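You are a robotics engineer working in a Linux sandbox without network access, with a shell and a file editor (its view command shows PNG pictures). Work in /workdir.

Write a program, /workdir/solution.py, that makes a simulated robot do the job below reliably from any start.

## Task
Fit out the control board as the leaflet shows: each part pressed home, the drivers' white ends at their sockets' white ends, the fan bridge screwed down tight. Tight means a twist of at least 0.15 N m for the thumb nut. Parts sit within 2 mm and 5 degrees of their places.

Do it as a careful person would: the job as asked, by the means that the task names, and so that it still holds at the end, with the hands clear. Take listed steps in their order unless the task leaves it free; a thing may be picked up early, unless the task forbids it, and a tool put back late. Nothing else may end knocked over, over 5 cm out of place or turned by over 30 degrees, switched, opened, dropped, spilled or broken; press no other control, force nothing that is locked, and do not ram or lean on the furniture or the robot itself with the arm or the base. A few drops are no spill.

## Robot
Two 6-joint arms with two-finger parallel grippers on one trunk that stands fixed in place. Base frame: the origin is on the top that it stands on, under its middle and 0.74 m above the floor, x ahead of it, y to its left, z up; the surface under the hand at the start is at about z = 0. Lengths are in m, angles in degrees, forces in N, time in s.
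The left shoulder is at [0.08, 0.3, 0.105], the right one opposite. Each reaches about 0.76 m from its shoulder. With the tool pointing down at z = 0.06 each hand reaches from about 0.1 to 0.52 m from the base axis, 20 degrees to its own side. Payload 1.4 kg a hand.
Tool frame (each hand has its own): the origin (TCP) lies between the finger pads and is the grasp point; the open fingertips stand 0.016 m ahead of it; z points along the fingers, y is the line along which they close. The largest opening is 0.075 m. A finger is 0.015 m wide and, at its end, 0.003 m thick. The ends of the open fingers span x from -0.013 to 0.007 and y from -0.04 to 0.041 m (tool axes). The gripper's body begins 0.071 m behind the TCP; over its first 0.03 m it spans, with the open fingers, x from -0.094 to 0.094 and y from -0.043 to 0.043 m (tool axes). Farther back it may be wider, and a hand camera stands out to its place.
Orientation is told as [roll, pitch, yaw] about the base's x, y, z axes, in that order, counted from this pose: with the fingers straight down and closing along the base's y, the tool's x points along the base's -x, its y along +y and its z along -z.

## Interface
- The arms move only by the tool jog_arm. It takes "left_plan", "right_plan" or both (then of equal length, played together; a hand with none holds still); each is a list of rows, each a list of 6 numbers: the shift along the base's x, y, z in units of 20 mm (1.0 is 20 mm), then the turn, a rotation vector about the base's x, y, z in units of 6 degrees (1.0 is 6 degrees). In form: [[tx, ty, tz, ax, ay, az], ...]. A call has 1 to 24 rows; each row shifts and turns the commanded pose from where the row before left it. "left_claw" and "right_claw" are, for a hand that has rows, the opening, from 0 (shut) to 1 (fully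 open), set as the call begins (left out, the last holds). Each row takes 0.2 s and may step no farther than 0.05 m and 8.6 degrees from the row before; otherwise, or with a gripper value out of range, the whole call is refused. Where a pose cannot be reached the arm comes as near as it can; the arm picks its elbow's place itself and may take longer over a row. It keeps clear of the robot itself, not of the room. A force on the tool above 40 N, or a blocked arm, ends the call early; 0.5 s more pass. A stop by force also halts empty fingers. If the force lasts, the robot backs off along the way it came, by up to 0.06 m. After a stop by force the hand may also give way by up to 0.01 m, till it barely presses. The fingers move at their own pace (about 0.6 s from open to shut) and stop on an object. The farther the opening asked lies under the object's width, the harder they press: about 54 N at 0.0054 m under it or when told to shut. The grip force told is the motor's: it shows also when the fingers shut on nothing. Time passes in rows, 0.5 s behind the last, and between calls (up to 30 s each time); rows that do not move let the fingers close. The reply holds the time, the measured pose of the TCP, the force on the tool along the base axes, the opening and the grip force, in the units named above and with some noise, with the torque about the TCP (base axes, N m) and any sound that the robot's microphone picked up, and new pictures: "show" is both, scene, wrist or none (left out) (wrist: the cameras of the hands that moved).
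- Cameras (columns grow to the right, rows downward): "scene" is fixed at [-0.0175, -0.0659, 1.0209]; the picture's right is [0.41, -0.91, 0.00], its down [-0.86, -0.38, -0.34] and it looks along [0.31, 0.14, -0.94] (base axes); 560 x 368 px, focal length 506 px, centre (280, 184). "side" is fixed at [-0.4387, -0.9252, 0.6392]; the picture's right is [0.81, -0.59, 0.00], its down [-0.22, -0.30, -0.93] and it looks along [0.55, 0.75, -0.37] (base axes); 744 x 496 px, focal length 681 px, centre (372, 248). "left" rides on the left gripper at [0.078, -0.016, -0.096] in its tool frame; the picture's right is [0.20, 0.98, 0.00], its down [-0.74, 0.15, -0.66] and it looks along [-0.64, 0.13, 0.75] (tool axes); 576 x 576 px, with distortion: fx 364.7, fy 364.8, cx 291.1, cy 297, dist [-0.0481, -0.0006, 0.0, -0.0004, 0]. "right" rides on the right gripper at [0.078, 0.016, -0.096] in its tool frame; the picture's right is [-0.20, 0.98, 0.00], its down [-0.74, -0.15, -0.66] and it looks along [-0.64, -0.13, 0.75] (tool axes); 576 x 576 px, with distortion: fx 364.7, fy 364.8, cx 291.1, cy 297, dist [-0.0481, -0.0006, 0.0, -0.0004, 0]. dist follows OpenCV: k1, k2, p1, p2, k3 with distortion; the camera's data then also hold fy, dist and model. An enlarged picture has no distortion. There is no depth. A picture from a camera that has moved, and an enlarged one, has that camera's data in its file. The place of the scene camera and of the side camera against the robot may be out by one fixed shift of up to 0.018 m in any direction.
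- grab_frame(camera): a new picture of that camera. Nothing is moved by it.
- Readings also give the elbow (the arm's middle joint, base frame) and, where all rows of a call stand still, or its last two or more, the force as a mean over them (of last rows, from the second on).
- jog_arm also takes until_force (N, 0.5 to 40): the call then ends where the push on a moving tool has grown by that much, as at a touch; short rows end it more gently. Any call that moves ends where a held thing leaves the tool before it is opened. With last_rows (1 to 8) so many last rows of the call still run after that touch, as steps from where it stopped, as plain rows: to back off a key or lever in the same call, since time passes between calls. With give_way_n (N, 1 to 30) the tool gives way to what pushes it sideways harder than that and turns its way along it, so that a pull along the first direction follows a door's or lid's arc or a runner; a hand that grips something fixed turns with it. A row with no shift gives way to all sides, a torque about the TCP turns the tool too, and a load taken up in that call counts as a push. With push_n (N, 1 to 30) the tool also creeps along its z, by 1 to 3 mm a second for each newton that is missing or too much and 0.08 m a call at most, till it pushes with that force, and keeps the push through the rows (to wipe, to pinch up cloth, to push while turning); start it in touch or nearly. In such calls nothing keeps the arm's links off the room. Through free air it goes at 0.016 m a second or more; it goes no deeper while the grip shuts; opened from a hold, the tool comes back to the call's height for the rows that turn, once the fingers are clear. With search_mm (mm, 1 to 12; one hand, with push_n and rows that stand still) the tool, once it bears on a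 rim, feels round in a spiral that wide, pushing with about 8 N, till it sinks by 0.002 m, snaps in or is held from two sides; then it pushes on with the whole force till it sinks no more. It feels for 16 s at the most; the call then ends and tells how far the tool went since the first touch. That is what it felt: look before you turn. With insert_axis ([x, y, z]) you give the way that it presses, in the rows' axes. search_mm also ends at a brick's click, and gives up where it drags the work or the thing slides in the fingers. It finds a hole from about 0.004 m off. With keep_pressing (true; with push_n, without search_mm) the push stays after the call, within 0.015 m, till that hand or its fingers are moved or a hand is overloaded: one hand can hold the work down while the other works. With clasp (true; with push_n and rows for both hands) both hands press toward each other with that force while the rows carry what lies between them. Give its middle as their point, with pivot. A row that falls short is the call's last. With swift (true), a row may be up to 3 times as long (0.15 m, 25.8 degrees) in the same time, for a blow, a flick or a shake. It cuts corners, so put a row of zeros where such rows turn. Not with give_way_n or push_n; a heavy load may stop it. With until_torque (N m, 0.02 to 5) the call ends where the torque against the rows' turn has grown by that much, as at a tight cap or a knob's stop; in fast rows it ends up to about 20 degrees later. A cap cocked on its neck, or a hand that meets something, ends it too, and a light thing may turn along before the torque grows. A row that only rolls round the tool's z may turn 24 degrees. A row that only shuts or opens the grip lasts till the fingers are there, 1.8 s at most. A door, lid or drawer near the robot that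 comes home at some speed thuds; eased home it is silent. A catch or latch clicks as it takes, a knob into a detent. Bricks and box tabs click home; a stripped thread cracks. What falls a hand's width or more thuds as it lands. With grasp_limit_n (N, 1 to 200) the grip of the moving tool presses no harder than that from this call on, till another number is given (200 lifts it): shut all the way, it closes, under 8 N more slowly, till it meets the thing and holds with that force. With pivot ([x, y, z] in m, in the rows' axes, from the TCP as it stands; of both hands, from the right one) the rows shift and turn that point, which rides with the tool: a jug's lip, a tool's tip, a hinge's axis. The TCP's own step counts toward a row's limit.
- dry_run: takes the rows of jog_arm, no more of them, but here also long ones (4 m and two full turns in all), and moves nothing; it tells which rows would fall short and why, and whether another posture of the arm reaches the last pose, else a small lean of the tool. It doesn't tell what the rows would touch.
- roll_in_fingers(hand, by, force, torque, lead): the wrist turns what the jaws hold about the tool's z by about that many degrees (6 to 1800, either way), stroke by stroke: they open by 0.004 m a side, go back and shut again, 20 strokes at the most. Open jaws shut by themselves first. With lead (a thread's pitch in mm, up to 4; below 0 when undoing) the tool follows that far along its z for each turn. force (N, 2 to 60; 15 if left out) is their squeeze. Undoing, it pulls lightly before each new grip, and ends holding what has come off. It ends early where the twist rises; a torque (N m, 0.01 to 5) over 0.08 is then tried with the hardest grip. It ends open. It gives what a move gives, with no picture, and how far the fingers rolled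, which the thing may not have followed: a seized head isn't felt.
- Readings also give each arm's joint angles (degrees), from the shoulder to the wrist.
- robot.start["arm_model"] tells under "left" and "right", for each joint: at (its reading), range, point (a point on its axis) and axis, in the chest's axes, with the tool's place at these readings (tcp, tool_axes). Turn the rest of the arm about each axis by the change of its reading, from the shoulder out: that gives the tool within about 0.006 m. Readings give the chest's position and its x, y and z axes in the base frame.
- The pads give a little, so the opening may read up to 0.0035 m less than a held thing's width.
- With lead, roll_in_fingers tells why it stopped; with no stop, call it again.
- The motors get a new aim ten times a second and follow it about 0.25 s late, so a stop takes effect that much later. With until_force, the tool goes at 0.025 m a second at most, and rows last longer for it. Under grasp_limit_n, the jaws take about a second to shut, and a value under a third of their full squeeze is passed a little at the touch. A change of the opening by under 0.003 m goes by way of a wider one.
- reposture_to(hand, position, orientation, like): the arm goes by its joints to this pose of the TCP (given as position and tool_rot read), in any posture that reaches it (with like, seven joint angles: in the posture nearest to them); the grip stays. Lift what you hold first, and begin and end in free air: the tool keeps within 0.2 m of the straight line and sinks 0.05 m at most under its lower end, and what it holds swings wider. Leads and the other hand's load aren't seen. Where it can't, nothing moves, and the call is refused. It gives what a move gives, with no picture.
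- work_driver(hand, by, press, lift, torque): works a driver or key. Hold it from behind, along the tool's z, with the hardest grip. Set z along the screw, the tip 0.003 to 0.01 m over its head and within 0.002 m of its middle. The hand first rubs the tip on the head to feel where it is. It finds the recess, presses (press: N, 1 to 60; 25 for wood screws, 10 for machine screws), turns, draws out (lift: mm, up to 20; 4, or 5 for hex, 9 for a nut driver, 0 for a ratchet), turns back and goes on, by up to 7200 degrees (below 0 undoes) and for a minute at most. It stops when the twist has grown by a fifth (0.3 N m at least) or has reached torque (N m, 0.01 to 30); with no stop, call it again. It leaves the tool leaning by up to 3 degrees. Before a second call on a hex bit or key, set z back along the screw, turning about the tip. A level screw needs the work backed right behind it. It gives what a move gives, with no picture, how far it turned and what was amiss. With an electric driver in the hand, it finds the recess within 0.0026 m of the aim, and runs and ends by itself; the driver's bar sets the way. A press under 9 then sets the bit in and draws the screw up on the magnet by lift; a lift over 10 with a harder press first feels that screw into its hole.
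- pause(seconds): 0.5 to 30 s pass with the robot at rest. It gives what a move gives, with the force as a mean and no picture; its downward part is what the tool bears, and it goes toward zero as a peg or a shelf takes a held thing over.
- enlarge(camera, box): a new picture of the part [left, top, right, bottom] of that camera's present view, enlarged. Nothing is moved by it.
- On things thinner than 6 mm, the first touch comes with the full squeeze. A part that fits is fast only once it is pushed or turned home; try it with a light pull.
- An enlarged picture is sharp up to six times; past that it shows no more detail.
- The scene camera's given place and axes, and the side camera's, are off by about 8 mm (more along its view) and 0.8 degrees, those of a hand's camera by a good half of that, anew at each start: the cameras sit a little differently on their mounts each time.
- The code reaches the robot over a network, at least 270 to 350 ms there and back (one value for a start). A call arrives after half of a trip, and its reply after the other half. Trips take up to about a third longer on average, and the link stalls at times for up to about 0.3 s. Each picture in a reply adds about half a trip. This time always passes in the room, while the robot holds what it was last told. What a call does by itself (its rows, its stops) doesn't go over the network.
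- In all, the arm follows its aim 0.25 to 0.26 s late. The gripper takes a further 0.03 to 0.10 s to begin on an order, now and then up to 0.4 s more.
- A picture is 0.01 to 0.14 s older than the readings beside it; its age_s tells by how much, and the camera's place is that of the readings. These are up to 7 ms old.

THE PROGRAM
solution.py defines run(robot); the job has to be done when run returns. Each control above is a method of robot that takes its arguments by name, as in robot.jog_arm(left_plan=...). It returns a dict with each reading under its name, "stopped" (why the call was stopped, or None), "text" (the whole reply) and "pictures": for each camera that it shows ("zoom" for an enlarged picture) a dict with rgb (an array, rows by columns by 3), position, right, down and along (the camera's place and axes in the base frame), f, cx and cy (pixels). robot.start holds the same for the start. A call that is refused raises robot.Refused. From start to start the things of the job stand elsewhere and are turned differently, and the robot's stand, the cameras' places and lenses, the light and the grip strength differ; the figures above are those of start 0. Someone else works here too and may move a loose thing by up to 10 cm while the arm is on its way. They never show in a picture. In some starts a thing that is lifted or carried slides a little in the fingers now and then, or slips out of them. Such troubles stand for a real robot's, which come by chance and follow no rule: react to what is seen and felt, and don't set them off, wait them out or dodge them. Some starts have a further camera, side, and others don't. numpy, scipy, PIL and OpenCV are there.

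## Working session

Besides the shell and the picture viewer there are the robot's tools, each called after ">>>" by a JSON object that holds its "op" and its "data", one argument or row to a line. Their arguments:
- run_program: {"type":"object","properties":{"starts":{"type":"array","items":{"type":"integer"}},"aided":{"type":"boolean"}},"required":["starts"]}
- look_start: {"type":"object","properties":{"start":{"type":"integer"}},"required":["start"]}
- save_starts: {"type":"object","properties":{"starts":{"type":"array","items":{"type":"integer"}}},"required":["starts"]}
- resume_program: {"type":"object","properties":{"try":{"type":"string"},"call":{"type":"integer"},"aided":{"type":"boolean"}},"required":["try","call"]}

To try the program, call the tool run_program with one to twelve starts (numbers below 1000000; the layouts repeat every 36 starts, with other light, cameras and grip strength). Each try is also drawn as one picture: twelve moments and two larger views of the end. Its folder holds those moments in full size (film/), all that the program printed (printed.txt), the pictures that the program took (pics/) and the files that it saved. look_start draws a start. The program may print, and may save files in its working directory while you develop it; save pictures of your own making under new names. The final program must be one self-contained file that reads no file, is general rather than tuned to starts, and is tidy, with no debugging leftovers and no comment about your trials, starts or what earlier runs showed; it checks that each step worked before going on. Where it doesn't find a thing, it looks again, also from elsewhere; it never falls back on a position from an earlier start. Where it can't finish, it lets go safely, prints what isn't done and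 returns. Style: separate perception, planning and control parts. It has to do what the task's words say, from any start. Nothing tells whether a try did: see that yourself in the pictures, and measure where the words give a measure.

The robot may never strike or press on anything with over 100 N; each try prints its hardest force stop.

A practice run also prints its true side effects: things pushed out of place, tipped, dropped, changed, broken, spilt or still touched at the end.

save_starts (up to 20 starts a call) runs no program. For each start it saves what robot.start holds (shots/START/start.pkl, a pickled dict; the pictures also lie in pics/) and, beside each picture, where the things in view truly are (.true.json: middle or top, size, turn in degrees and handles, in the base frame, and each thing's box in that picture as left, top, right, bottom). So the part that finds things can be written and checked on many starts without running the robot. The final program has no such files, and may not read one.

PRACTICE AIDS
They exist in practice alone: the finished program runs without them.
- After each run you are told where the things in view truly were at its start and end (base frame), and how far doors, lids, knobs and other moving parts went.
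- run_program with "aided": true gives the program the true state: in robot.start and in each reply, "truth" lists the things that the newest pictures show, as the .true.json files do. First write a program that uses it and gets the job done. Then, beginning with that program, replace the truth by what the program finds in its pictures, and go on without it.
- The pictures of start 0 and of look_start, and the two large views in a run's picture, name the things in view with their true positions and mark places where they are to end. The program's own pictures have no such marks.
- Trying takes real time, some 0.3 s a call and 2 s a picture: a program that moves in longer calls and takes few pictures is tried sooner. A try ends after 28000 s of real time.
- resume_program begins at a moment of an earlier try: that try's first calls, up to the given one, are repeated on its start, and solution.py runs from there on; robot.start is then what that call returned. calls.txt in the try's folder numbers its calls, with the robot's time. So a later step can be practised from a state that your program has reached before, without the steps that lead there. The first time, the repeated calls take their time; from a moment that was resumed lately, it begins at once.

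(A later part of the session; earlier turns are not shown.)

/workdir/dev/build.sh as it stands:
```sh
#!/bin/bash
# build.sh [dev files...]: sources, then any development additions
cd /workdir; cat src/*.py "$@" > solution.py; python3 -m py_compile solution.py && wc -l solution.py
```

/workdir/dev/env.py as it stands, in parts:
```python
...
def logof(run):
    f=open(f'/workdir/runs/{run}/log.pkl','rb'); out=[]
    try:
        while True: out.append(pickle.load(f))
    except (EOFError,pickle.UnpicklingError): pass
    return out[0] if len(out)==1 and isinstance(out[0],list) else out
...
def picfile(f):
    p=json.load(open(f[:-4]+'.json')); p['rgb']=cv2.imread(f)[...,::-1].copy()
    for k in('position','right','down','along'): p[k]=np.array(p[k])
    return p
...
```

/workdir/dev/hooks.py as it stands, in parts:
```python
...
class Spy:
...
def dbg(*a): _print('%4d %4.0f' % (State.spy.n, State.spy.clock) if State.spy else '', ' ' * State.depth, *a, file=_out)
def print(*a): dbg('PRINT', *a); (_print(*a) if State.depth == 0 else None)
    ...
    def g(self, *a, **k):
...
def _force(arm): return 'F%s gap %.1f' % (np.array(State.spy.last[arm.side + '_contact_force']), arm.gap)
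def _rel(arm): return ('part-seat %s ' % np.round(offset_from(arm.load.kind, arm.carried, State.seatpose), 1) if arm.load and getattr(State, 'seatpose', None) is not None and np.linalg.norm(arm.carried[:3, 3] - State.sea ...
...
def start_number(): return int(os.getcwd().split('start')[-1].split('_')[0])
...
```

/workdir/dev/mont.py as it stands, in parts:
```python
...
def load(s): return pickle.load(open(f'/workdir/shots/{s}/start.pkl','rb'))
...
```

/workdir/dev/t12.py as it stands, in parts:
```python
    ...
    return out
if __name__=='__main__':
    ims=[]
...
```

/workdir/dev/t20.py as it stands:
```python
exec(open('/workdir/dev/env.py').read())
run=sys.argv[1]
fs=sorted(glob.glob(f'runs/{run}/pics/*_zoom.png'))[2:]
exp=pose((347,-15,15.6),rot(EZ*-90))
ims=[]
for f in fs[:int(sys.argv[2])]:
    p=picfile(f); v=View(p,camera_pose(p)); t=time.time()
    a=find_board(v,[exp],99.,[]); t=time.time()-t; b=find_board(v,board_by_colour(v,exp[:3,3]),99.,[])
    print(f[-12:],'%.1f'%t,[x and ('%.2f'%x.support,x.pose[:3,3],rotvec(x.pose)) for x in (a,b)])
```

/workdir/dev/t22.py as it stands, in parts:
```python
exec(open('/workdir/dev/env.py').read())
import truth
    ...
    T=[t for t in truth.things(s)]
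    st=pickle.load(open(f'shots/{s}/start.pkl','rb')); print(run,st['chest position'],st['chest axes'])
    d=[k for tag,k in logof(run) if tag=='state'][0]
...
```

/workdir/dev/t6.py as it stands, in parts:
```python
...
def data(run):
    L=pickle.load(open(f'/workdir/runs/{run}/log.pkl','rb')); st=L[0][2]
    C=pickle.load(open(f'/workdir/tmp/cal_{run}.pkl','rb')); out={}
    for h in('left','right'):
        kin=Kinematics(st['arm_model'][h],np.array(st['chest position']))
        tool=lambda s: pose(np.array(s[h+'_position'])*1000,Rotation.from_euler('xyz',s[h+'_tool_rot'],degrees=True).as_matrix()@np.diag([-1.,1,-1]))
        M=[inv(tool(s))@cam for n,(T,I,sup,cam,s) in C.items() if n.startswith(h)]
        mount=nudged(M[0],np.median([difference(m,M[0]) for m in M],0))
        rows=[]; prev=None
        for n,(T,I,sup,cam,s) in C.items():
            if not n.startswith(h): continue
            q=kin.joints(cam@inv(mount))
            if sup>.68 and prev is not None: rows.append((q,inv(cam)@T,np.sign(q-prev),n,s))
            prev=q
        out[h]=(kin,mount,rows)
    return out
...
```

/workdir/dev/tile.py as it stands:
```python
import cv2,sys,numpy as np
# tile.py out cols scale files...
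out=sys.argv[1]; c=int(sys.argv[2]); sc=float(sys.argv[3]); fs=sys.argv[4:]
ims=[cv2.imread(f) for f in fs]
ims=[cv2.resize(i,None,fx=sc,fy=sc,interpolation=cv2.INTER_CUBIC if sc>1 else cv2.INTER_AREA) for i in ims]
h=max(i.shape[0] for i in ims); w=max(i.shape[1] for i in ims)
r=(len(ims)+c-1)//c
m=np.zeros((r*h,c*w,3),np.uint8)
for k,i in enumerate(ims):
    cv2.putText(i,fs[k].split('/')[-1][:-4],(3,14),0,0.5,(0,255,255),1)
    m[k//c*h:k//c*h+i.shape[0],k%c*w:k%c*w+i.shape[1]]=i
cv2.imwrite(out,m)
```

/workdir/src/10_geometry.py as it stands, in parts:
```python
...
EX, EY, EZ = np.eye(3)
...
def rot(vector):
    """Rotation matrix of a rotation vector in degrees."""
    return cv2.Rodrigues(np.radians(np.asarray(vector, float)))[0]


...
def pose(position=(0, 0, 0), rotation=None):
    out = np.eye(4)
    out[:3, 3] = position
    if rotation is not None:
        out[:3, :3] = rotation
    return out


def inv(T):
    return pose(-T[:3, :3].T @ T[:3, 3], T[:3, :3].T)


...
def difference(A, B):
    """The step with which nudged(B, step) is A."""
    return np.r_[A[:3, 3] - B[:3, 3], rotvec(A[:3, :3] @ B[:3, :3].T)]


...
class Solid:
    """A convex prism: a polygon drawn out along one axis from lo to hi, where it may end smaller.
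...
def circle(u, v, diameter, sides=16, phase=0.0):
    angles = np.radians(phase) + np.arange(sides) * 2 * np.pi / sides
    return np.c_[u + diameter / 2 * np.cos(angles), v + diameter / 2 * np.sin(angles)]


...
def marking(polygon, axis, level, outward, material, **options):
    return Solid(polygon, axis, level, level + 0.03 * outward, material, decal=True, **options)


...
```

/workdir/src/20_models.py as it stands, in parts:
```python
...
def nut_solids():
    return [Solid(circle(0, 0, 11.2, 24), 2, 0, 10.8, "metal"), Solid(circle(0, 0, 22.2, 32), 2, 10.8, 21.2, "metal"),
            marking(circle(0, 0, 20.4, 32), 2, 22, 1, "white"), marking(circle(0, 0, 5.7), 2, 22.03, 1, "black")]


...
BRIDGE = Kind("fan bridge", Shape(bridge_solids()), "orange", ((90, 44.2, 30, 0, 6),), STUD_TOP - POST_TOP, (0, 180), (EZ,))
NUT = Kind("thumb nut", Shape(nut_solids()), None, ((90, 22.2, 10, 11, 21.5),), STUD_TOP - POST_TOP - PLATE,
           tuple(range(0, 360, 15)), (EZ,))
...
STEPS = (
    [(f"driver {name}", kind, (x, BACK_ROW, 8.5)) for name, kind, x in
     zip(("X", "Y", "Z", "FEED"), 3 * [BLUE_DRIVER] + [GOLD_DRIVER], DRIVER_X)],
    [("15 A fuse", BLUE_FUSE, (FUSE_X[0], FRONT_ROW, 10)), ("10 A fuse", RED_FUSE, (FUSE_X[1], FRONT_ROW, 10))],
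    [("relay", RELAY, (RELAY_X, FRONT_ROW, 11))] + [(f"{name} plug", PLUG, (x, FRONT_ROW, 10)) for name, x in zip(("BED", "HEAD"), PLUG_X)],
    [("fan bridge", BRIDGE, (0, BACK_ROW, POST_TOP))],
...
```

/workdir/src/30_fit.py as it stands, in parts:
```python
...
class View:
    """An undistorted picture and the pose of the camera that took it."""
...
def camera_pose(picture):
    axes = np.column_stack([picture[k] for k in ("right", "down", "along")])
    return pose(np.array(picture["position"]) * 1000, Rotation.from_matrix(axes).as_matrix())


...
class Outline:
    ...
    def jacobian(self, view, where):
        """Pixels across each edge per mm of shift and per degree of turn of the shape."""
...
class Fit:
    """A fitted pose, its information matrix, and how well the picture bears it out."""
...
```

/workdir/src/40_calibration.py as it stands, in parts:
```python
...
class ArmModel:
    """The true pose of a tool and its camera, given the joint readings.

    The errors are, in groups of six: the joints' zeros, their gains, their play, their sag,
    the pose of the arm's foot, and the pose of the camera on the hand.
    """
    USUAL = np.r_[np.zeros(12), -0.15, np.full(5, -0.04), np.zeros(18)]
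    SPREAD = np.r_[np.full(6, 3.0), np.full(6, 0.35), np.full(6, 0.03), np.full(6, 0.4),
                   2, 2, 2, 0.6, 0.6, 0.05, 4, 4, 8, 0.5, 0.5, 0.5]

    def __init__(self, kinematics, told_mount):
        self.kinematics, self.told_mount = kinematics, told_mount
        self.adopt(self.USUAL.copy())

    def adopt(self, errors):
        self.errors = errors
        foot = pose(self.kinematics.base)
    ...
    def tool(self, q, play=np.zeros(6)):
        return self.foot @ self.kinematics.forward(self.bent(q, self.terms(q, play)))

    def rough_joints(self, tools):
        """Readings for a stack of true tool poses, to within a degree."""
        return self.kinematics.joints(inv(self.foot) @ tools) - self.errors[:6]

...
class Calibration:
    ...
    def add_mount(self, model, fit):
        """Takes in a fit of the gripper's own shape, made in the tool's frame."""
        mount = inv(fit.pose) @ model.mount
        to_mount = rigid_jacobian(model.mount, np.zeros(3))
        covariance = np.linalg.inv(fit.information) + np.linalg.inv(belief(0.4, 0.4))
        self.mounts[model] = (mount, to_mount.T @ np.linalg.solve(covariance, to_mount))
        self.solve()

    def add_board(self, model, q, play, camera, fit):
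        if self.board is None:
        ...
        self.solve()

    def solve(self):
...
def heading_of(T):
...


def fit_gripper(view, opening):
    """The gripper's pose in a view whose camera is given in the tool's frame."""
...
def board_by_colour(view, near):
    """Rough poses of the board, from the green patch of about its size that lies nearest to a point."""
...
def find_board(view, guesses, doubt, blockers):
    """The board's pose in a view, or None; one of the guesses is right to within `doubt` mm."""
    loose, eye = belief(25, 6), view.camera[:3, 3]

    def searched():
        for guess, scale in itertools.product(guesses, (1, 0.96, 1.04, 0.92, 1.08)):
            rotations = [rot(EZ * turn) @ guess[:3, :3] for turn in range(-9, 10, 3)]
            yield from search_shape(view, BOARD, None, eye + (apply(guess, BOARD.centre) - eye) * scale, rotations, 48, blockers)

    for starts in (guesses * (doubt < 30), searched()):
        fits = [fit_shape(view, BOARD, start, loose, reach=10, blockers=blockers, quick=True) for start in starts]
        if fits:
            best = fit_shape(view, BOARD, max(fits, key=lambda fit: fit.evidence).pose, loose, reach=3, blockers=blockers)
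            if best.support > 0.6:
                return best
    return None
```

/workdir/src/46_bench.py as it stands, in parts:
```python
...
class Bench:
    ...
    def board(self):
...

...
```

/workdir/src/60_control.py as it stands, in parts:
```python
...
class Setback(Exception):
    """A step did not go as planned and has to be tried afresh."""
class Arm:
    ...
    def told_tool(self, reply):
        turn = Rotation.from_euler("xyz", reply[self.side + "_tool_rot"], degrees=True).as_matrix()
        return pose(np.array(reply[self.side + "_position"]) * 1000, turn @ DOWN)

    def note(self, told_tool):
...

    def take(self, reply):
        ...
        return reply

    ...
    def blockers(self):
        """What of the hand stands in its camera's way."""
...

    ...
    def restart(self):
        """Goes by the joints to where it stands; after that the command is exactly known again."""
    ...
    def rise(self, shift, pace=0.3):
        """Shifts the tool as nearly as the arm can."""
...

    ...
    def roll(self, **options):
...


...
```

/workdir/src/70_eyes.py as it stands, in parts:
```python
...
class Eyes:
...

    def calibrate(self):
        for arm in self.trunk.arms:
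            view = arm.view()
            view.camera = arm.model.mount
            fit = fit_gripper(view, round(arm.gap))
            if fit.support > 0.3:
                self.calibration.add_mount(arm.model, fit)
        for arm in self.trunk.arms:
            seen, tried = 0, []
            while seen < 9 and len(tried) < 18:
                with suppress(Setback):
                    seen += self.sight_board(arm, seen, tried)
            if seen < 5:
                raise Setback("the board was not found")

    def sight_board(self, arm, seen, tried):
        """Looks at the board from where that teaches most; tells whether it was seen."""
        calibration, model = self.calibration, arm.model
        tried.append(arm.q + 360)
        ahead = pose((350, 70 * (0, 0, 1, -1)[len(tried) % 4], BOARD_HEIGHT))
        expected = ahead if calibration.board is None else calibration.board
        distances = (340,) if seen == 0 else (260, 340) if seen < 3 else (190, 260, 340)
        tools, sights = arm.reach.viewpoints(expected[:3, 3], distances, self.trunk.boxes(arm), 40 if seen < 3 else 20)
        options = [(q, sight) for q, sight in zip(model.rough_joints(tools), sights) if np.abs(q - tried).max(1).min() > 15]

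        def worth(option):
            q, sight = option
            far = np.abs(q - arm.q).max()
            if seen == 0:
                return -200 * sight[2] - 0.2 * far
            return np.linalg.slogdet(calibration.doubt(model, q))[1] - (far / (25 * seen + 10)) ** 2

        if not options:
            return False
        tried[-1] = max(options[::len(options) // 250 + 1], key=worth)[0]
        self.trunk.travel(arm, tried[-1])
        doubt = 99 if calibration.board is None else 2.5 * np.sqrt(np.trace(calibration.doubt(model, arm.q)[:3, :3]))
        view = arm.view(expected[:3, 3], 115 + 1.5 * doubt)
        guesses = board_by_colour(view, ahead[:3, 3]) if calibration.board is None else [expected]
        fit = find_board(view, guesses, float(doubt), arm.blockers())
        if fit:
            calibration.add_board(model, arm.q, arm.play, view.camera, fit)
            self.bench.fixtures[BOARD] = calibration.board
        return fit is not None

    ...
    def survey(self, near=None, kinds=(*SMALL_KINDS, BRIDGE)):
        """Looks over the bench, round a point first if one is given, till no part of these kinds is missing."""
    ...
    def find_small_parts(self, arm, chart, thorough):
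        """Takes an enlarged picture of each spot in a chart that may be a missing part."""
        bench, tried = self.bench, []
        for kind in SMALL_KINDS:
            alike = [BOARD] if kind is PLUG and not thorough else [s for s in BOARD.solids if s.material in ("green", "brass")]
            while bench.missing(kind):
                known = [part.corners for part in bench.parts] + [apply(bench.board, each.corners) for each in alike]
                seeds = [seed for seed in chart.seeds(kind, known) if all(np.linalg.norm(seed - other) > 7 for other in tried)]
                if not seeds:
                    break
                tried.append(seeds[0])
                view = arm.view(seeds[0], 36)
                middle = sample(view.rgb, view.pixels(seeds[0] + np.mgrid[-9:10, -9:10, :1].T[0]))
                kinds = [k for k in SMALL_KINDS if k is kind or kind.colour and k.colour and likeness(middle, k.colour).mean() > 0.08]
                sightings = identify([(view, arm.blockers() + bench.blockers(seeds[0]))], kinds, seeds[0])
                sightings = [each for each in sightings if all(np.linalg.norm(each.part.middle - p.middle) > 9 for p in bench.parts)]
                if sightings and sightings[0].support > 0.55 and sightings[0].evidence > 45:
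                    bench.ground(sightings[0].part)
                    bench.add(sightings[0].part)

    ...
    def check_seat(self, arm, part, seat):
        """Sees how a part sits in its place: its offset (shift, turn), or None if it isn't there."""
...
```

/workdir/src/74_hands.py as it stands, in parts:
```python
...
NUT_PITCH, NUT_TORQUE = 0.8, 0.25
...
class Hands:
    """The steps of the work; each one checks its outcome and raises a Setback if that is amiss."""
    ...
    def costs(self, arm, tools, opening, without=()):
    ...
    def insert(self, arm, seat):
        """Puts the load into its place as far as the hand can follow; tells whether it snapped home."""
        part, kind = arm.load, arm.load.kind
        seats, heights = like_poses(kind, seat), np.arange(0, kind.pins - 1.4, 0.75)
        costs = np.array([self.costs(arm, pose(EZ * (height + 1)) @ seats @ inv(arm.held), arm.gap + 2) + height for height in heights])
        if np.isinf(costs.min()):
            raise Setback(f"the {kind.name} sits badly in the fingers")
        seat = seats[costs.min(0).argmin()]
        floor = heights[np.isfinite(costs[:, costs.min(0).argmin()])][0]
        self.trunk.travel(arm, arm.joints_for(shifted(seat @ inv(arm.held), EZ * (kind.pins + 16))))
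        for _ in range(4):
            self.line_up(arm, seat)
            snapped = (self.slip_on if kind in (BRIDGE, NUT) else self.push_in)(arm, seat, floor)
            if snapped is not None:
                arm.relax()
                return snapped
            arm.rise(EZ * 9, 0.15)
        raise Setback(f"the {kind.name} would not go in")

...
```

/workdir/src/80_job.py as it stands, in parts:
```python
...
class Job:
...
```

```bash
cd /workdir && cat > dev/t23.py <<'E'
exec(open('/workdir/dev/env.py').read())
def replay(run):
    s=int(run.split('start')[1]); st=pickle.load(open(f'shots/{s}/start.pkl','rb'))
    job=Job(NS(start=st)); arms=job.trunk.arms
    calls=[k for t,k in logof(run) if t=='call']
    fs=sorted(glob.glob(f'runs/{run}/pics/*_zoom.png')); out=[]; i=0
    exp=pose((347,-15,15.6),rot(EZ*-90))
    n_end=[int(l.split()[0]) for l in open(f'runs/{run}/debug.txt') if 'calibrate' in l][0]
    for c in calls[:n_end]:
        if c['name']=='enlarge':
            arm=arms[c['args']['camera']=='right']; p=picfile(fs[i]); i+=1
            arm.note(camera_pose(p)@inv(arm.model.told_mount))
            if i<=2:
                v=View(p,arm.model.mount); f=fit_gripper(v,round(arm.gap)); out.append(('mount',arms.index(arm),f)); continue
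            v=View(p,arm.tool@arm.model.mount); f=find_board(v,[exp],99.,arm.blockers())
            if f: out.append(('board',arms.index(arm),arm.q,arm.play,v.camera,f))
        else:
            for arm in arms:
                if arm.side+'_position' in c['reply']: arm.take(c['reply'])
    return out
if __name__=='__main__':
  for run in sys.argv[1:]:
    pickle.dump([tuple(vars(x) if isinstance(x,Fit) else x for x in o) for o in replay(run)],open(f'tmp/cal_{run}.pkl','wb'))
E
python3 dev/t23.py 013_start21 013_start3 & python3 dev/t23.py 013_start27 013_start28; wait
cat > dev/t24.py <<'E'
exec(open('/workdir/dev/env.py').read())
def cal(run,fixed=False,spread=None,verbose=True):
    s=int(run.split('start')[1]); st=pickle.load(open(f'shots/{s}/start.pkl','rb'))
    if spread is not None: ArmModel.SPREAD=spread
    job=Job(NS(start=st)); arms=job.trunk.arms; c=job.eyes.calibration
    if fixed: c.board=pose((347,-15,15.6),rot(EZ*-90)); c.prior[:3,:3]=np.eye(3)*1e9
    for o in pickle.load(open(f'tmp/cal_{run}.pkl','rb')):
        f=Fit(**o[-1]); m=arms[o[1]].model
        if o[0]=='mount': c.add_mount(m,f)
        else: c.add_board(m,*o[2:5],f)
    chi=0; res=[]
    for model,q,terms,seen,cov in c.sightings:
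        camera,J,noise=c.jacobian(model,q,terms); miss=difference(camera@seen,c.board); k=miss@np.linalg.solve(cov+noise,miss); chi+=k; res.append(miss)
    pr=sum(np.sum(((a.model.errors-a.model.USUAL)/a.model.SPREAD)**2) for a in arms)
    print(run,'fixed' if fixed else 'free','n',len(res),'chi %.0f prior %.0f'%(chi,pr),'rms',np.sqrt(np.mean(np.square(res),0)),'board',c.board[:2,3],'%.1f'%heading_of(c.board),'sd',np.sqrt(np.diag(np.linalg.inv(c.information)))[:3])
    if verbose:
        for a in arms: e=a.model.errors; print('    zero',e[:6],'gain',e[6:12],'sag',e[19:23],'foot',e[24:30],'mount',e[30:])
    return job
if __name__=='__main__':
  for run in ('013_start21','013_start3','013_start27','013_start28'):
    cal(run); cal(run,True)
E
python3 dev/t24.py
```

```text
013_start21 free n 14 chi 43 prior 48 rms [0.4  0.3  0.19 0.22 0.2  0.08] board [332.52   3.92] -86.6 sd [1.53 2.01 0.29]
    zero [-4.58 -0.71  0.61  7.34 -1.25  0.67] gain [ 0.42  0.19 -0.44  0.28 -0.44  0.16] sag [-0.32 -0.32 -0.64 -0.32] foot [ 0.32  1.61 -7.43  0.11 -0.17  0.  ] mount [-1.28 -3.25 -1.15  0.43 -0.06 -0.04]
    zero [ 3.08  0.09 -0.29 -0.77 -0.78  2.76] gain [ 0.24  0.12  0.11  0.12 -0.16  0.02] sag [-0.21 -0.29 -0.42 -0.04] foot [-0.32 -1.61 -0.24 -0.16 -0.62  0.  ] mount [-1.46  0.41  4.61 -0.19  0.33 -0.01]
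013_start21 fixed n 14 chi 166 prior 177 rms [0.55 0.74 0.54 0.32 0.22 0.12] board [347. -15.] -90.0 sd [0. 0. 0.]
    zero [-1.82  1.51 -1.81  7.66 -0.94 -0.3 ] gain [-0.4  -0.23 -0.3   0.41 -0.1  -0.06] sag [ 0.42 -0.74 -0.25 -0.09] foot [22.88 -3.16 -4.9   0.27  0.74  0.  ] mount [-0.96 -2.27 -0.58  0.8  -0.19 -0.21]
    zero [-0.34  0.03 -0.19 -0.78 -0.78  2.77] gain [ 0.25  0.12  0.07  0.1  -0.2   0.02] sag [-0.22 -0.28 -0.45 -0.07] foot [-3.34 -3.5  -0.3  -0.18 -0.63 -0.  ] mount [-1.47  0.49  4.52 -0.19  0.33 -0.01]
013_start3 free n 20 chi 101 prior 33 rms [0.4  0.5  0.29 0.17 0.13 0.07] board [340.91 -12.19] -89.1 sd [1.48 2.01 0.28]
    zero [-0.7  -0.22 -1.32  3.33  0.97  2.37] gain [ 0.27  0.28  0.5   0.15 -0.22 -0.  ] sag [-0.36 -0.57 -0.43 -0.18] foot [ 0.03  0.87 -1.9   0.2  -0.34  0.  ] mount [ 0.5  -1.22  3.44  0.07 -0.21  0.14]
    zero [ 0.13 -0.04  0.5  -0.05 -1.83 -2.88] gain [-0.02  0.18 -0.24  0.12 -0.43 -0.01] sag [-0.08 -0.11 -1.01 -0.19] foot [-0.03 -0.87 -1.03 -0.06 -0.54  0.  ] mount [ 4.51  3.11  9.22  0.18  0.23 -0.22]
013_start3 fixed n 20 chi 107 prior 60 rms [0.41 0.5  0.3  0.17 0.13 0.07] board [347. -15.] -90.0 sd [0. 0. 0.]
    zero [ 0.1  -0.16 -1.55  3.36  0.98  2.3 ] gain [ 0.25  0.29  0.57  0.19 -0.17  0.  ] sag [-0.35 -0.64 -0.35 -0.15] foot [10.17  2.25 -1.85  0.21 -0.28 -0.  ] mount [ 0.47 -1.35  3.53  0.07 -0.21  0.16]
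    zero [-0.74  0.01  0.41 -0.04 -1.83 -2.88] gain [-0.04  0.17 -0.22  0.15 -0.41 -0.01] sag [-0.07 -0.13 -0.98 -0.18] foot [ 1.52  0.51 -1.   -0.08 -0.52 -0.  ] mount [ 4.51  3.06  9.26  0.18  0.23 -0.22]
013_start27 free n 23 chi 123 prior 34 rms [0.55 0.52 0.22 0.13 0.15 0.07] board [344.12  -4.95] -88.2 sd [1.48 2.01 0.28]
    zero [-1.63 -0.1   0.51  2.71  0.51 -1.25] gain [-0.04  0.14  0.1   0.16 -0.27 -0.01] sag [-0.18 -0.06 -0.42 -0.2 ] foot [ 0.15  0.51 -2.85 -0.14 -0.58  0.  ] mount [-0.96 -0.06  5.06  0.03  0.01  0.14]
    zero [ 1.93  0.14 -1.6  -0.55  0.79 -0.12] gain [ 0.16  0.39  0.63  0.33 -0.46 -0.08] sag [-0.39 -0.53 -0.63 -0.27] foot [-0.15 -0.51  0.2   0.12 -0.53  0.  ] mount [ 0.43 -1.24  4.54  0.11 -0.24 -0.44]
013_start27 fixed n 23 chi 125 prior 77 rms [0.54 0.52 0.22 0.13 0.15 0.08] board [347. -15.] -90.0 sd [0. 0. 0.]
    zero [ 0.1   0.07  0.36  2.73  0.52 -1.33] gain [-0.06  0.12  0.18  0.22 -0.16  0.  ] sag [-0.11 -0.04 -0.38 -0.12] foot [11.87 -0.58 -2.77 -0.13 -0.48 -0.  ] mount [-1.05 -0.3   5.22  0.01  0.01  0.18]
    zero [ 0.13  0.03 -1.41 -0.57  0.79 -0.08] gain [ 0.18  0.38  0.58  0.28 -0.51 -0.08] sag [-0.42 -0.49 -0.67 -0.3 ] foot [-5.96 -1.26  0.15  0.12 -0.57  0.  ] mount [ 0.4  -1.11  4.45  0.11 -0.24 -0.43]
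013_start28 free n 33 chi 168 prior 42 rms [0.44 0.51 0.37 0.22 0.14 0.09] board [341.64 -15.37] -89.5 sd [1.5  2.03 0.29]
    zero [-0.91 -0.72  1.05  1.45 -1.82  1.03] gain [-0.14  0.01 -0.53 -0.11 -0.04  0.03] sag [-0.22  0.28 -0.81 -0.13] foot [ 0.04 -2.81 -6.41  0.22 -0.62  0.  ] mount [-0.45 -4.53 -7.81  0.03 -0.02  0.41]
    zero [ 0.2  -0.72 -0.65  1.53  0.16 -4.52] gain [-0.1   0.27  0.   -0.08 -0.08  0.01] sag [-0.29 -0.23 -0.5  -0.16] foot [-0.04  2.81 -1.69 -0.34  0.34  0.  ] mount [-0.9  -1.91 -7.54  0.37 -0.17 -0.04]
013_start28 fixed n 33 chi 168 prior 59 rms [0.44 0.51 0.36 0.22 0.13 0.1 ] board [347. -15.] -90.0 sd [0. 0. 0.]
    zero [-0.47 -0.64  0.98  1.42 -1.82  0.96] gain [-0.16  0.01 -0.49 -0.06 -0.02  0.03] sag [-0.2   0.28 -0.8  -0.09] foot [ 7.5  -0.1  -6.21  0.21 -0.56  0.  ] mount [-0.5  -4.66 -7.76  0.02 -0.03  0.46]
    zero [-0.34 -0.62 -0.74  1.53  0.15 -4.54] gain [-0.11  0.24  0.02 -0.07 -0.03  0.01] sag [-0.24 -0.23 -0.46 -0.11] foot [ 2.41  5.5  -1.59 -0.36  0.38 -0.  ] mount [-0.89 -1.99 -7.44  0.37 -0.18 -0.04]
```

```bash
cd /workdir && python3 dev/t20.py 013_start21 18 | cut -c1-200; python3 dev/tile.py tmp/a.png 6 0.4 $(ls runs/013_start21/pics/0*_zoom.png | head -20)
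cat > dev/t25.py <<'E'
import runpy; g=runpy.run_path('/workdir/dev/t24.py'); cal=g['cal']; import numpy as np
sp=np.r_[0.8,1.5,1.5,3.5,2,3.5, np.full(6, 0.35), np.full(6, 0.03), np.full(6, 0.4), 8,8,5, 0.6, 0.6, 0.05, 4, 4, 8, 0.5, 0.5, 0.5]
for run in ('013_start21','013_start3','013_start27','013_start28'): cal(run,False,sp)
E
python3 dev/t25.py
```

```text
008_zoom.png 0.6 [('0.82', array([363.28, -23.88,  25.51]), array([  5.12,  -7.64, -91.67])), ('0.82', array([363.27, -23.77,  25.75]), array([  5.16,  -7.6 , -91.68]))]
011_zoom.png 0.7 [None, None]
014_zoom.png 0.7 [('0.80', array([357.63, -42.88,  28.49]), array([  3.23,  -9.48, -91.07])), None]
017_zoom.png 0.7 [None, None]
019_zoom.png 0.7 [None, ('0.82', array([312.16, -65.51,  30.4 ]), array([ -5.46,  -7.86, -91.78]))]
023_zoom.png 0.8 [('0.80', array([348.15, -20.2 ,  31.7 ]), array([  6.11,  -7.54, -90.87])), ('0.80', array([348.15, -20.21,  31.69]), array([  6.1 ,  -7.55, -90.87]))]
026_zoom.png 0.7 [('0.82', array([336.76, -61.41,  61.21]), array([ -2.05,  -8.77, -90.47])), None]
028_zoom.png 0.7 [None, None]
031_zoom.png 0.7 [('0.81', array([354.51, -21.98,  54.53]), array([  5.69,  -7.38, -90.59])), ('0.81', array([354.52, -21.98,  54.53]), array([  5.69,  -7.38, -90.59]))]
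035_zoom.png 0.5 [('0.79', array([345.35, -11.55,  18.51]), array([ -0.76,  -0.71, -87.54])), ('0.79', array([345.34, -11.56,  18.57]), array([ -0.38,  -0.54, -87.49]))]
038_zoom.png 0.6 [('0.81', array([349.2, -17.3,  19.8]), array([ -1.18,  -1.8 , -88.14])), ('0.81', array([349.19, -17.31,  19.8 ]), array([ -1.18,  -1.81, -88.14]))]
040_zoom.png 0.6 [('0.86', array([344.43, -18.01,  16.19]), array([  0.41,  -0.82, -87.68])), ('0.86', array([344.43, -18.01,  16.19]), array([  0.41,  -0.82, -87.68]))]
043_zoom.png 0.7 [('0.86', array([352.73, -16.07,  21.03]), array([ -0.47,  -2.31, -88.76])), ('0.86', array([352.74, -16.06,  21.03]), array([ -0.47,  -2.3 , -88.76]))]
045_zoom.png 0.7 [('0.82', array([352.39, -11.67,  24.75]), array([ -1.72,  -1.08, -87.54])), ('0.82', array([352.39, -11.67,  24.75]), array([ -1.72,  -1.08, -87.54]))]
048_zoom.png 0.7 [('0.87', array([348.71, -19.4 ,  15.19]), array([  0.04,  -1.15, -87.77])), ('0.87', array([348.71, -19.4 ,  15.19]), array([  0.04,  -1.15, -87.77]))]
052_zoom.png 0.8 [('0.84', array([344.16, -11.64,  17.08]), array([  0.38,  -1.15, -87.85])), ('0.84', array([344.16, -11.64,  17.07]), array([  0.38,  -1.14, -87.85]))]
055_zoom.png 0.7 [('0.80', array([346.73, -13.03,  19.6 ]), array([ -1.7 ,  -0.57, -87.64])), ('0.80', array([346.73, -13.03,  19.6 ]), array([ -1.7 ,  -0.56, -87.64]))]
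057_zoom.png 0.7 [('0.82', array([346.6 , -12.49,  17.91]), array([ -0.9 ,  -1.5 , -87.99])), ('0.82', array([346.6 , -12.49,  17.91]), array([ -0.9 ,  -1.5 , -87.99]))]
013_start21 free n 14 chi 41 prior 41 rms [0.39 0.29 0.19 0.22 0.2  0.08] board [332.21 -10.3 ] -89.5 sd [5.68 6.14 0.51]
    zero [-1.56 -0.63  0.39  7.78 -1.28  0.73] gain [ 0.39  0.16 -0.36  0.09 -0.42  0.13] sag [-0.29 -0.19 -0.49 -0.29] foot [16.05  1.42 -9.5   0.12 -0.25  0.01] mount [-1.2  -3.22 -1.29  0.44 -0.07 -0.06]
    zero [ 0.13  0.1  -0.3  -0.76 -0.79  2.79] gain [ 0.24  0.11  0.12  0.13 -0.15  0.02] sag [-0.2  -0.28 -0.41 -0.03] foot [-16.05  -1.42  -0.26  -0.21  -0.61   0.  ] mount [-1.48  0.4   4.61 -0.19  0.33 -0.02]
013_start3 free n 20 chi 102 prior 31 rms [0.4  0.5  0.29 0.17 0.13 0.07] board [340.81 -13.77] -89.5 sd [5.66 6.16 0.51]
    zero [-0.37 -0.22 -1.29  3.37  0.97  2.38] gain [ 0.27  0.27  0.51  0.12 -0.21 -0.01] sag [-0.36 -0.52 -0.43 -0.17] foot [ 1.77  0.92 -2.15  0.2  -0.34  0.  ] mount [ 0.52 -1.19  3.41  0.07 -0.21  0.14]
    zero [-0.18 -0.03  0.43  0.01 -1.83 -2.88] gain [-0.03  0.18 -0.23  0.1  -0.43 -0.01] sag [-0.08 -0.12 -0.98 -0.19] foot [-1.77 -0.92 -1.22 -0.07 -0.54 -0.  ] mount [ 4.51  3.11  9.21  0.18  0.23 -0.21]
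013_start27 free n 23 chi 123 prior 34 rms [0.54 0.53 0.22 0.13 0.15 0.07] board [343.88 -11.84] -89.6 sd [5.66 6.17 0.51]
    zero [-0.24 -0.12  0.45  2.81  0.5  -1.25] gain [-0.04  0.13  0.1   0.1  -0.25 -0.01] sag [-0.18 -0.05 -0.38 -0.18] foot [ 7.41  0.4  -3.27 -0.15 -0.57  0.  ] mount [-0.96 -0.03  5.02  0.03  0.01  0.14]
    zero [ 0.53  0.12 -1.5  -0.58  0.79 -0.12] gain [ 0.17  0.37  0.63  0.34 -0.46 -0.08] sag [-0.39 -0.48 -0.66 -0.27] foot [-7.41 -0.4   0.28  0.1  -0.53  0.  ] mount [ 0.43 -1.22  4.53  0.11 -0.24 -0.44]
013_start28 free n 33 chi 169 prior 31 rms [0.44 0.51 0.35 0.22 0.15 0.09] board [341.42 -17.52] -89.9 sd [5.67 6.18 0.51]
    zero [-0.49 -0.77  1.    1.65 -1.82  1.03] gain [-0.14  0.02 -0.55 -0.25 -0.04  0.02] sag [-0.23  0.33 -0.73 -0.14] foot [ 2.29 -3.07 -7.45  0.19 -0.64  0.  ] mount [-0.43 -4.41 -7.96  0.03 -0.03  0.42]
    zero [-0.24 -0.74 -0.56  1.61  0.17 -4.55] gain [-0.1   0.28 -0.01 -0.14 -0.12  0.01] sag [-0.29 -0.15 -0.51 -0.19] foot [-2.29  3.07 -2.13 -0.29  0.33 -0.  ] mount [-0.9  -1.86 -7.6   0.37 -0.17 -0.03]
```

View /workdir/tmp/a.png

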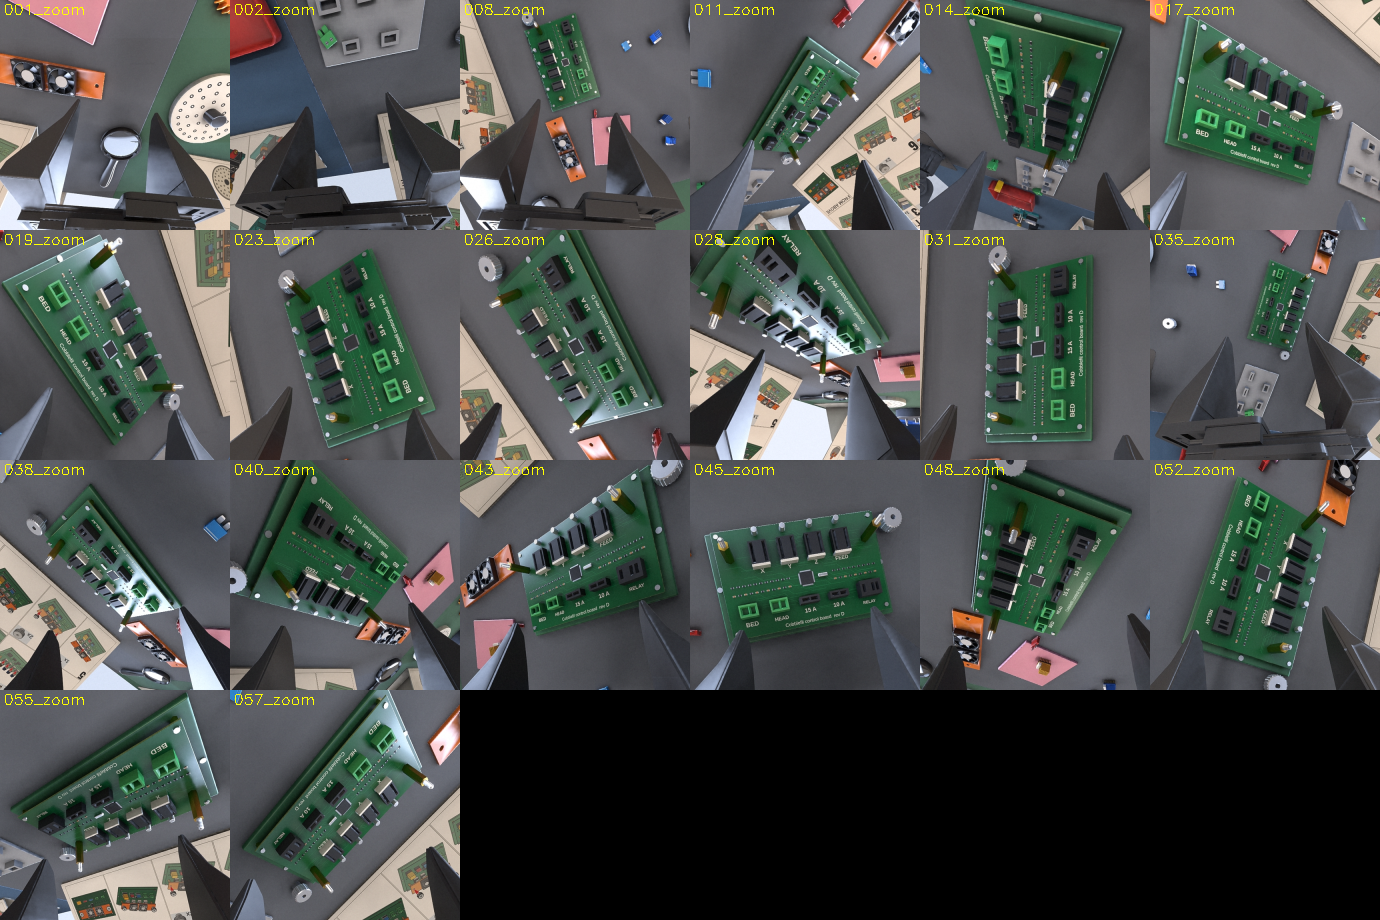

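```bash
cd /workdir && python3 - <<'E'
def sub(p,a,b):
    s=open(p).read(); assert s.count(a)==1,(p,a,s.count(a)); open(p,'w').write(s.replace(a,b))
sub('src/40_calibration.py','''np.r_[np.full(6, 3.0), np.full(6, 0.35), np.full(6, 0.03), np.full(6, 0.4),
                   2, 2, 2, 0.6''','''np.r_[1.2, 2, 2, 4, 2.5, 3.5, np.full(6, 0.35), np.full(6, 0.03), np.full(6, 0.4),
                   6, 6, 5, 0.6''')
sub('src/40_calibration.py','''one of the guesses is right to within `doubt` mm."""''','''the first of the guesses is in doubt by so many mm."""''')
sub('src/40_calibration.py','guesses * (doubt < 30), searched()','guesses[:int(doubt < 30)], searched()')
sub('src/70_eyes.py','''guesses = board_by_colour(view, ahead[:3, 3]) if calibration.board is None else [expected]
        fit = find_board(view, guesses, float(doubt), arm.blockers())''','''guesses = [expected] * (calibration.board is not None) + board_by_colour(view, expected[:3, 3])
        fit = find_board(view, guesses, doubt, arm.blockers())''')
sub('src/20_models.py','''[Solid(circle(0, 0, 11.2, 24), 2, 0, 10.8, "metal"), Solid(circle(0, 0, 22.2, 32), 2, 10.8, 21.2, "metal"),
            marking(circle(0, 0, 20.4, 32), 2, 22, 1, "white"), marking(circle(0, 0, 5.7), 2, 22.03, 1, "black")]''',
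'''[Solid(circle(0, 0, 11.6, 24), 2, 0, 10.4, "metal"), Solid(circle(0, 0, 22.9, 32), 2, 10.4, 21.2, "metal"),
            marking(circle(0, 0, 21.1, 32), 2, 22, 1, "white"), marking(circle(0, 0, 5.9), 2, 22.03, 1, "black")]''')
sub('src/20_models.py','((90, 22.2, 10, 11, 21.5),)','((90, 22.8, 10, 10.5, 21.5),)')
sub('src/70_eyes.py','sightings[0].evidence > 45','sightings[0].evidence > 38')
sub('src/74_hands.py','''        if np.isinf(costs.min()):
            raise Setback(f"the {kind.name} sits badly''','''        costs += np.nan_to_num(np.abs(arm.model.rough_joints(seats @ inv(arm.held))[:, 5])) / 60
        if np.isinf(costs.min()):
            raise Setback(f"the {kind.name} sits badly''')
E
cat > dev/e4.py <<'E'
def screw_down(self, arm, part, seat):
    dbg('nut held', np.round(difference(arm.held, np.eye(4)), 1), 'q', arm.q, _rel(arm))
    arm.load = None
    for i in range(7):
        reply = arm.roll(by=720 if i else 360, lead=NUT_PITCH, torque=NUT_TORQUE)
        dbg('rolled; tool-seat', np.round(arm.tool[:3, 3] - seat[:3, 3], 1), 'z', arm.tool[:3, 2], 'q', arm.q, _force(arm), {k: v for k, v in reply.items() if not k.startswith(('left', 'right', 'chest', 'pict', 'text'))})
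        try: off = self.eyes.check_seat(arm, part, seat)
        except Setback: off = None
        if off is None or off[2] < 0.5 and i > 1: break
    arm.restart(); arm.rise(EZ * 40); self.eyes.check_seat(arm, part, seat)
    return True
Job.screw_down = screw_down
_slip_on = Hands.slip_on
def slip_on(self, arm, seat, floor):
    r = _slip_on(self, arm, seat, floor); dbg('slip_on', r, _rel(arm))
    return False if arm.load.kind is NUT else r
Hands.slip_on = slip_on
if start_number() in (1, 2): STEPS_ALL = STEPS
_carry = Job.carry_out
def carry_out(self):
    if start_number() not in (1, 2): return _carry(self)
    self.eyes.calibrate(); self.eyes.survey()
    for step in STEPS[3:]:
        for name, kind, place in step: self.fit(name, kind, self.bench.board @ pose(place))
Job.carry_out = carry_out
E
dev/build.sh dev/hooks.py dev/e4.py; python3 -c "
import pickle; st=pickle.load(open('shots/0/start.pkl','rb')); print(st['arm_model']['left']['range'])"
```

```text
2548 solution.py
[[-148.0, 173.0], [-88.0, 118.0], [0.0, 0.0], [2.0, 175.0], [-88.0, 88.0], [2.0, 178.0], [-118.0, 118.0]]
```

>>> {"op": "run_program", "data": {
  "starts": [1,2,0,4]
}}

```text
start 1: the program ran to its end; ended at 977 s after 416 calls; force stops 0; side effects: none; picture: runs/014_start1/film.png
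truly, at the start (base frame, m): fan bridge middle [0.417, 0.223, 0.008], turned -91.0 degrees; stepper driver middle [0.363, 0.326, 0.012], turned -123.0 degrees; stepper driver middle [0.165, 0.182, 0.017], turned -71.0 degrees; stepper driver middle [0.236, 0.225, 0.017], turned -33.0 degrees; stepper driver middle [0.337, 0.165, 0.012], turned -98.0 degrees; terminal plug middle [0.407, -0.206, 0.012], turned -2.0 degrees; terminal plug middle [0.252, -0.122, 0.012], turned 5.0 degrees; blade fuse middle [0.378, -0.15, 0.002], turned -152.0 degrees; blade fuse middle [0.379, -0.266, 0.002], turned 146.0 degrees; plug-in relay middle [0.25, -0.032, 0.017], turned -152.0 degrees; thumb nut middle [0.279, 0.089, 0.011], turned -145.0 degrees; thumb nut middle [0.371, -0.337, 0.011], turned -145.0 degrees; parts stand middle [0.29, -0.23, 0.008], turned -90.0 degrees; magnifying glass middle [0.57, 0.33, 0.009], turned 176.0 degrees; turntable platter middle [0.408, 0.465, 0.018], turned 20.0 degrees; scrap tray middle [0.275, -0.42, 0.014], turned -90.0 degrees
truly, at the end (base frame, m): fan bridge middle [0.375, 0.223, 0.008], turned -88.0 degrees; stepper driver middle [0.363, 0.326, 0.012], turned -123.0 degrees; stepper driver middle [0.165, 0.182, 0.017], turned -71.0 degrees; stepper driver middle [0.236, 0.225, 0.017], turned -33.0 degrees; stepper driver middle [0.337, 0.165, 0.012], turned -98.0 degrees; terminal plug middle [0.407, -0.206, 0.012], turned -2.0 degrees; terminal plug middle [0.252, -0.122, 0.012], turned 5.0 degrees; blade fuse middle [0.378, -0.15, 0.002], turned -152.0 degrees; blade fuse middle [0.379, -0.266, 0.002], turned 146.0 degrees; plug-in relay middle [0.25, -0.032, 0.017], turned -152.0 degrees; thumb nut middle [0.377,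 0.061, 0.067], turned 142.0 degrees; thumb nut middle [0.377, -0.091, 0.067], turned 154.0 degrees; planet gear middle [0.258, 0.401, 0.007], turned -24.0 degrees; scrap tray middle [0.275, -0.42, 0.014], turned -90.0 degrees; planet gear middle [0.276, 0.476, 0.007], turned -46.0 degrees; new hotend middle [0.268, -0.527, 0.011], turned -96.0 degrees
Not done: driver X, driver Y, driver Z, driver FEED, 15 A fuse, 10 A fuse, relay, BED plug, HEAD plug, fan bridge, left nut, right nut

start 2: the program ran to its end; ended at 1138 s after 545 calls; force stops 0; side effects: none; picture: runs/014_start2/film.png
truly, at the start (base frame, m): fan bridge middle [0.407, 0.245, 0.008], turned -91.0 degrees; stepper driver middle [0.308, 0.214, 0.017], turned 20.0 degrees; stepper driver middle [0.194, 0.064, 0.012], turned 119.0 degrees; stepper driver middle [0.097, 0.167, 0.012], turned 101.0 degrees; stepper driver middle [0.345, 0.193, 0.017], turned -66.0 degrees; terminal plug middle [0.213, 0.003, 0.012], turned -8.0 degrees; terminal plug middle [0.426, -0.195, 0.012], turned 45.0 degrees; blade fuse middle [0.222, -0.097, 0.002], turned -54.0 degrees; blade fuse middle [0.246, 0.062, 0.002], turned -14.0 degrees; plug-in relay middle [0.143, -0.214, 0.017], turned 30.0 degrees; thumb nut middle [0.428, -0.281, 0.011], turned 135.0 degrees; thumb nut middle [0.408, -0.123, 0.011], turned 88.0 degrees; antistatic pad middle [0.31, 0.234, 0.003], turned -93.0 degrees; parts stand middle [0.29, -0.23, 0.008], turned -90.0 degrees; magnifying glass middle [0.57, 0.33, 0.009], turned 176.0 degrees; turntable platter middle [0.408, 0.465, 0.018], turned 20.0 degrees
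truly, at the end (base frame, m): fan bridge middle [0.388, 0.25, 0.008], turned -92.0 degrees; stepper driver middle [0.306, 0.214, 0.017], turned 20.0 degrees; stepper driver middle [0.194, 0.064, 0.012], turned 119.0 degrees; stepper driver middle [0.097, 0.167, 0.012], turned 101.0 degrees; stepper driver middle [0.344, 0.193, 0.017], turned -65.0 degrees; terminal plug middle [0.213, 0.003, 0.012], turned -8.0 degrees; terminal plug middle [0.426, -0.195, 0.012], turned 45.0 degrees; blade fuse middle [0.222, -0.097, 0.002], turned -54.0 degrees; blade fuse middle [0.246, 0.062, 0.002], turned -14.0 degrees; plug-in relay middle [0.143, -0.214, 0.017], turned 30.0 degrees; thumb nut middle [0.377, 0.061, 0.067], turned 15.0 degrees; thumb nut middle [0.408, -0.123, 0.011], turned 88.0 degrees; scrap tray middle [0.275, -0.42, 0.014], turned -90.0 degrees; planet gear middle [0.258, 0.401, 0.007], turned -24.0 degrees; new hotend middle [0.268, -0.527, 0.011], turned -96.0 degrees; turntable platter middle [0.408, 0.465, 0.018], turned 20.0 degrees
Not done: driver X, driver Y, driver Z, driver FEED, 15 A fuse, 10 A fuse, relay, BED plug, HEAD plug, fan bridge, left nut, right nut

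start 0: the program ran to its end; ended at 1497 s after 685 calls; force stops 0; side effects: none; picture: runs/014_start0/film.png
truly, at the start (base frame, m): fan bridge middle [0.453, 0.127, 0.008], turned 101.0 degrees; stepper driver middle [0.291, 0.238, 0.017], turned 28.0 degrees; stepper driver middle [0.267, 0.121, 0.012], turned -52.0 degrees; stepper driver middle [0.182, 0.246, 0.012], turned 24.0 degrees; stepper driver middle [0.338, 0.126, 0.012], turned -175.0 degrees; terminal plug middle [0.501, -0.259, 0.012], turned 7.0 degrees; terminal plug middle [0.445, -0.151, 0.012], turned -171.0 degrees; blade fuse middle [0.474, -0.299, 0.002], turned -112.0 degrees; blade fuse middle [0.459, -0.068, 0.002], turned 24.0 degrees; plug-in relay middle [0.376, -0.153, 0.017], turned -44.0 degrees; thumb nut middle [0.123, -0.168, 0.011], turned 16.0 degrees; thumb nut middle [0.465, -0.009, 0.011], turned 38.0 degrees; parts stand middle [0.29, -0.23, 0.008], turned -90.0 degrees; antistatic pad middle [0.286, 0.222, 0.003], turned -87.0 degrees; magnifying glass middle [0.57, 0.33, 0.009], turned 176.0 degrees; turntable platter middle [0.408, 0.465, 0.018], turned 20.0 degrees
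truly, at the end (base frame, m): fan bridge middle [0.453, 0.127, 0.008], turned 101.0 degrees; stepper driver middle [0.377, -0.03, 0.029], turned -90.0 degrees; stepper driver middle [0.377, 0.03, 0.03], turned -91.0 degrees; stepper driver middle [0.377, 0.0, 0.03], turned -89.0 degrees; stepper driver middle [0.377, -0.06, 0.029], turned -89.0 degrees; terminal plug middle [0.501, -0.259, 0.012], turned 7.0 degrees; terminal plug middle [0.445, -0.151, 0.012], turned -171.0 degrees; blade fuse middle [0.319, -0.013, 0.028], turned 90.0 degrees; blade fuse middle [0.319, -0.048, 0.031], turned 90.0 degrees; plug-in relay middle [0.376, -0.153, 0.017], turned -44.0 degrees; thumb nut middle [0.123, -0.168, 0.011], turned 16.0 degrees; thumb nut middle [0.465, -0.009, 0.011], turned 38.0 degrees; scrap tray middle [0.275, -0.42, 0.014], turned -90.0 degrees; planet gear middle [0.258, 0.401, 0.007], turned -24.0 degrees; planet gear middle [0.276, 0.476, 0.007], turned -46.0 degrees; new hotend middle [0.268, -0.527, 0.011], turned -96.0 degrees
Not done: 10 A fuse, relay, BED plug, HEAD plug, fan bridge, left nut, right nut

start 4: the program ran to its end; ended at 1962 s after 868 calls; force stops 4, the hardest at 49 N; side effects: none; picture: runs/014_start4/film.png
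truly, at the start (base frame, m): fan bridge middle [0.455, 0.178, 0.008], turned -85.0 degrees; stepper driver middle [0.328, 0.307, 0.017], turned 65.0 degrees; stepper driver middle [0.083, 0.116, 0.012], turned 82.0 degrees; stepper driver middle [0.109, 0.158, 0.012], turned -40.0 degrees; stepper driver middle [0.285, 0.132, 0.012], turned -139.0 degrees; terminal plug middle [0.103, -0.058, 0.012], turned -161.0 degrees; terminal plug middle [0.371, -0.204, 0.012], turned -120.0 degrees; blade fuse middle [0.216, -0.087, 0.002], turned -69.0 degrees; blade fuse middle [0.426, -0.159, 0.002], turned 50.0 degrees; plug-in relay middle [0.479, -0.093, 0.017], turned 153.0 degrees; thumb nut middle [0.163, -0.182, 0.011], turned 71.0 degrees; thumb nut middle [0.447, -0.333, 0.011], turned -173.0 degrees; antistatic pad middle [0.318, 0.252, 0.003], turned -90.0 degrees; parts stand middle [0.29, -0.23, 0.008], turned -90.0 degrees; magnifying glass middle [0.57, 0.33, 0.009], turned 176.0 degrees; turntable platter middle [0.408, 0.465, 0.018], turned 20.0 degrees
truly, at the end (base frame, m): fan bridge middle [0.377, -0.014, 0.054], turned 91.0 degrees; stepper driver middle [0.377, 0.03, 0.029], turned -90.0 degrees; stepper driver middle [0.377, 0.0, 0.029], turned -89.0 degrees; stepper driver middle [0.377, -0.03, 0.03], turned -90.0 degrees; stepper driver middle [0.377, -0.06, 0.03], turned -90.0 degrees; terminal plug middle [0.319, 0.053, 0.029], turned -90.0 degrees; terminal plug middle [0.319, 0.021, 0.029], turned -90.0 degrees; blade fuse middle [0.319, -0.012, 0.028], turned 90.0 degrees; blade fuse middle [0.319, -0.045, 0.029], turned 90.0 degrees; plug-in relay middle [0.319, -0.081, 0.035], turned -90.0 degrees; thumb nut middle [0.377, 0.061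, 0.067], turned -170.0 degrees; thumb nut middle [0.377, -0.091, 0.067], turned 105.0 degrees; planet gear middle [0.258, 0.401, 0.007], turned -24.0 degrees; scrap tray middle [0.275, -0.42, 0.014], turned -90.0 degrees; planet gear middle [0.276, 0.476, 0.007], turned -46.0 degrees; new hotend middle [0.268, -0.527, 0.011], turned -96.0 degrees
The board is fitted out.
```

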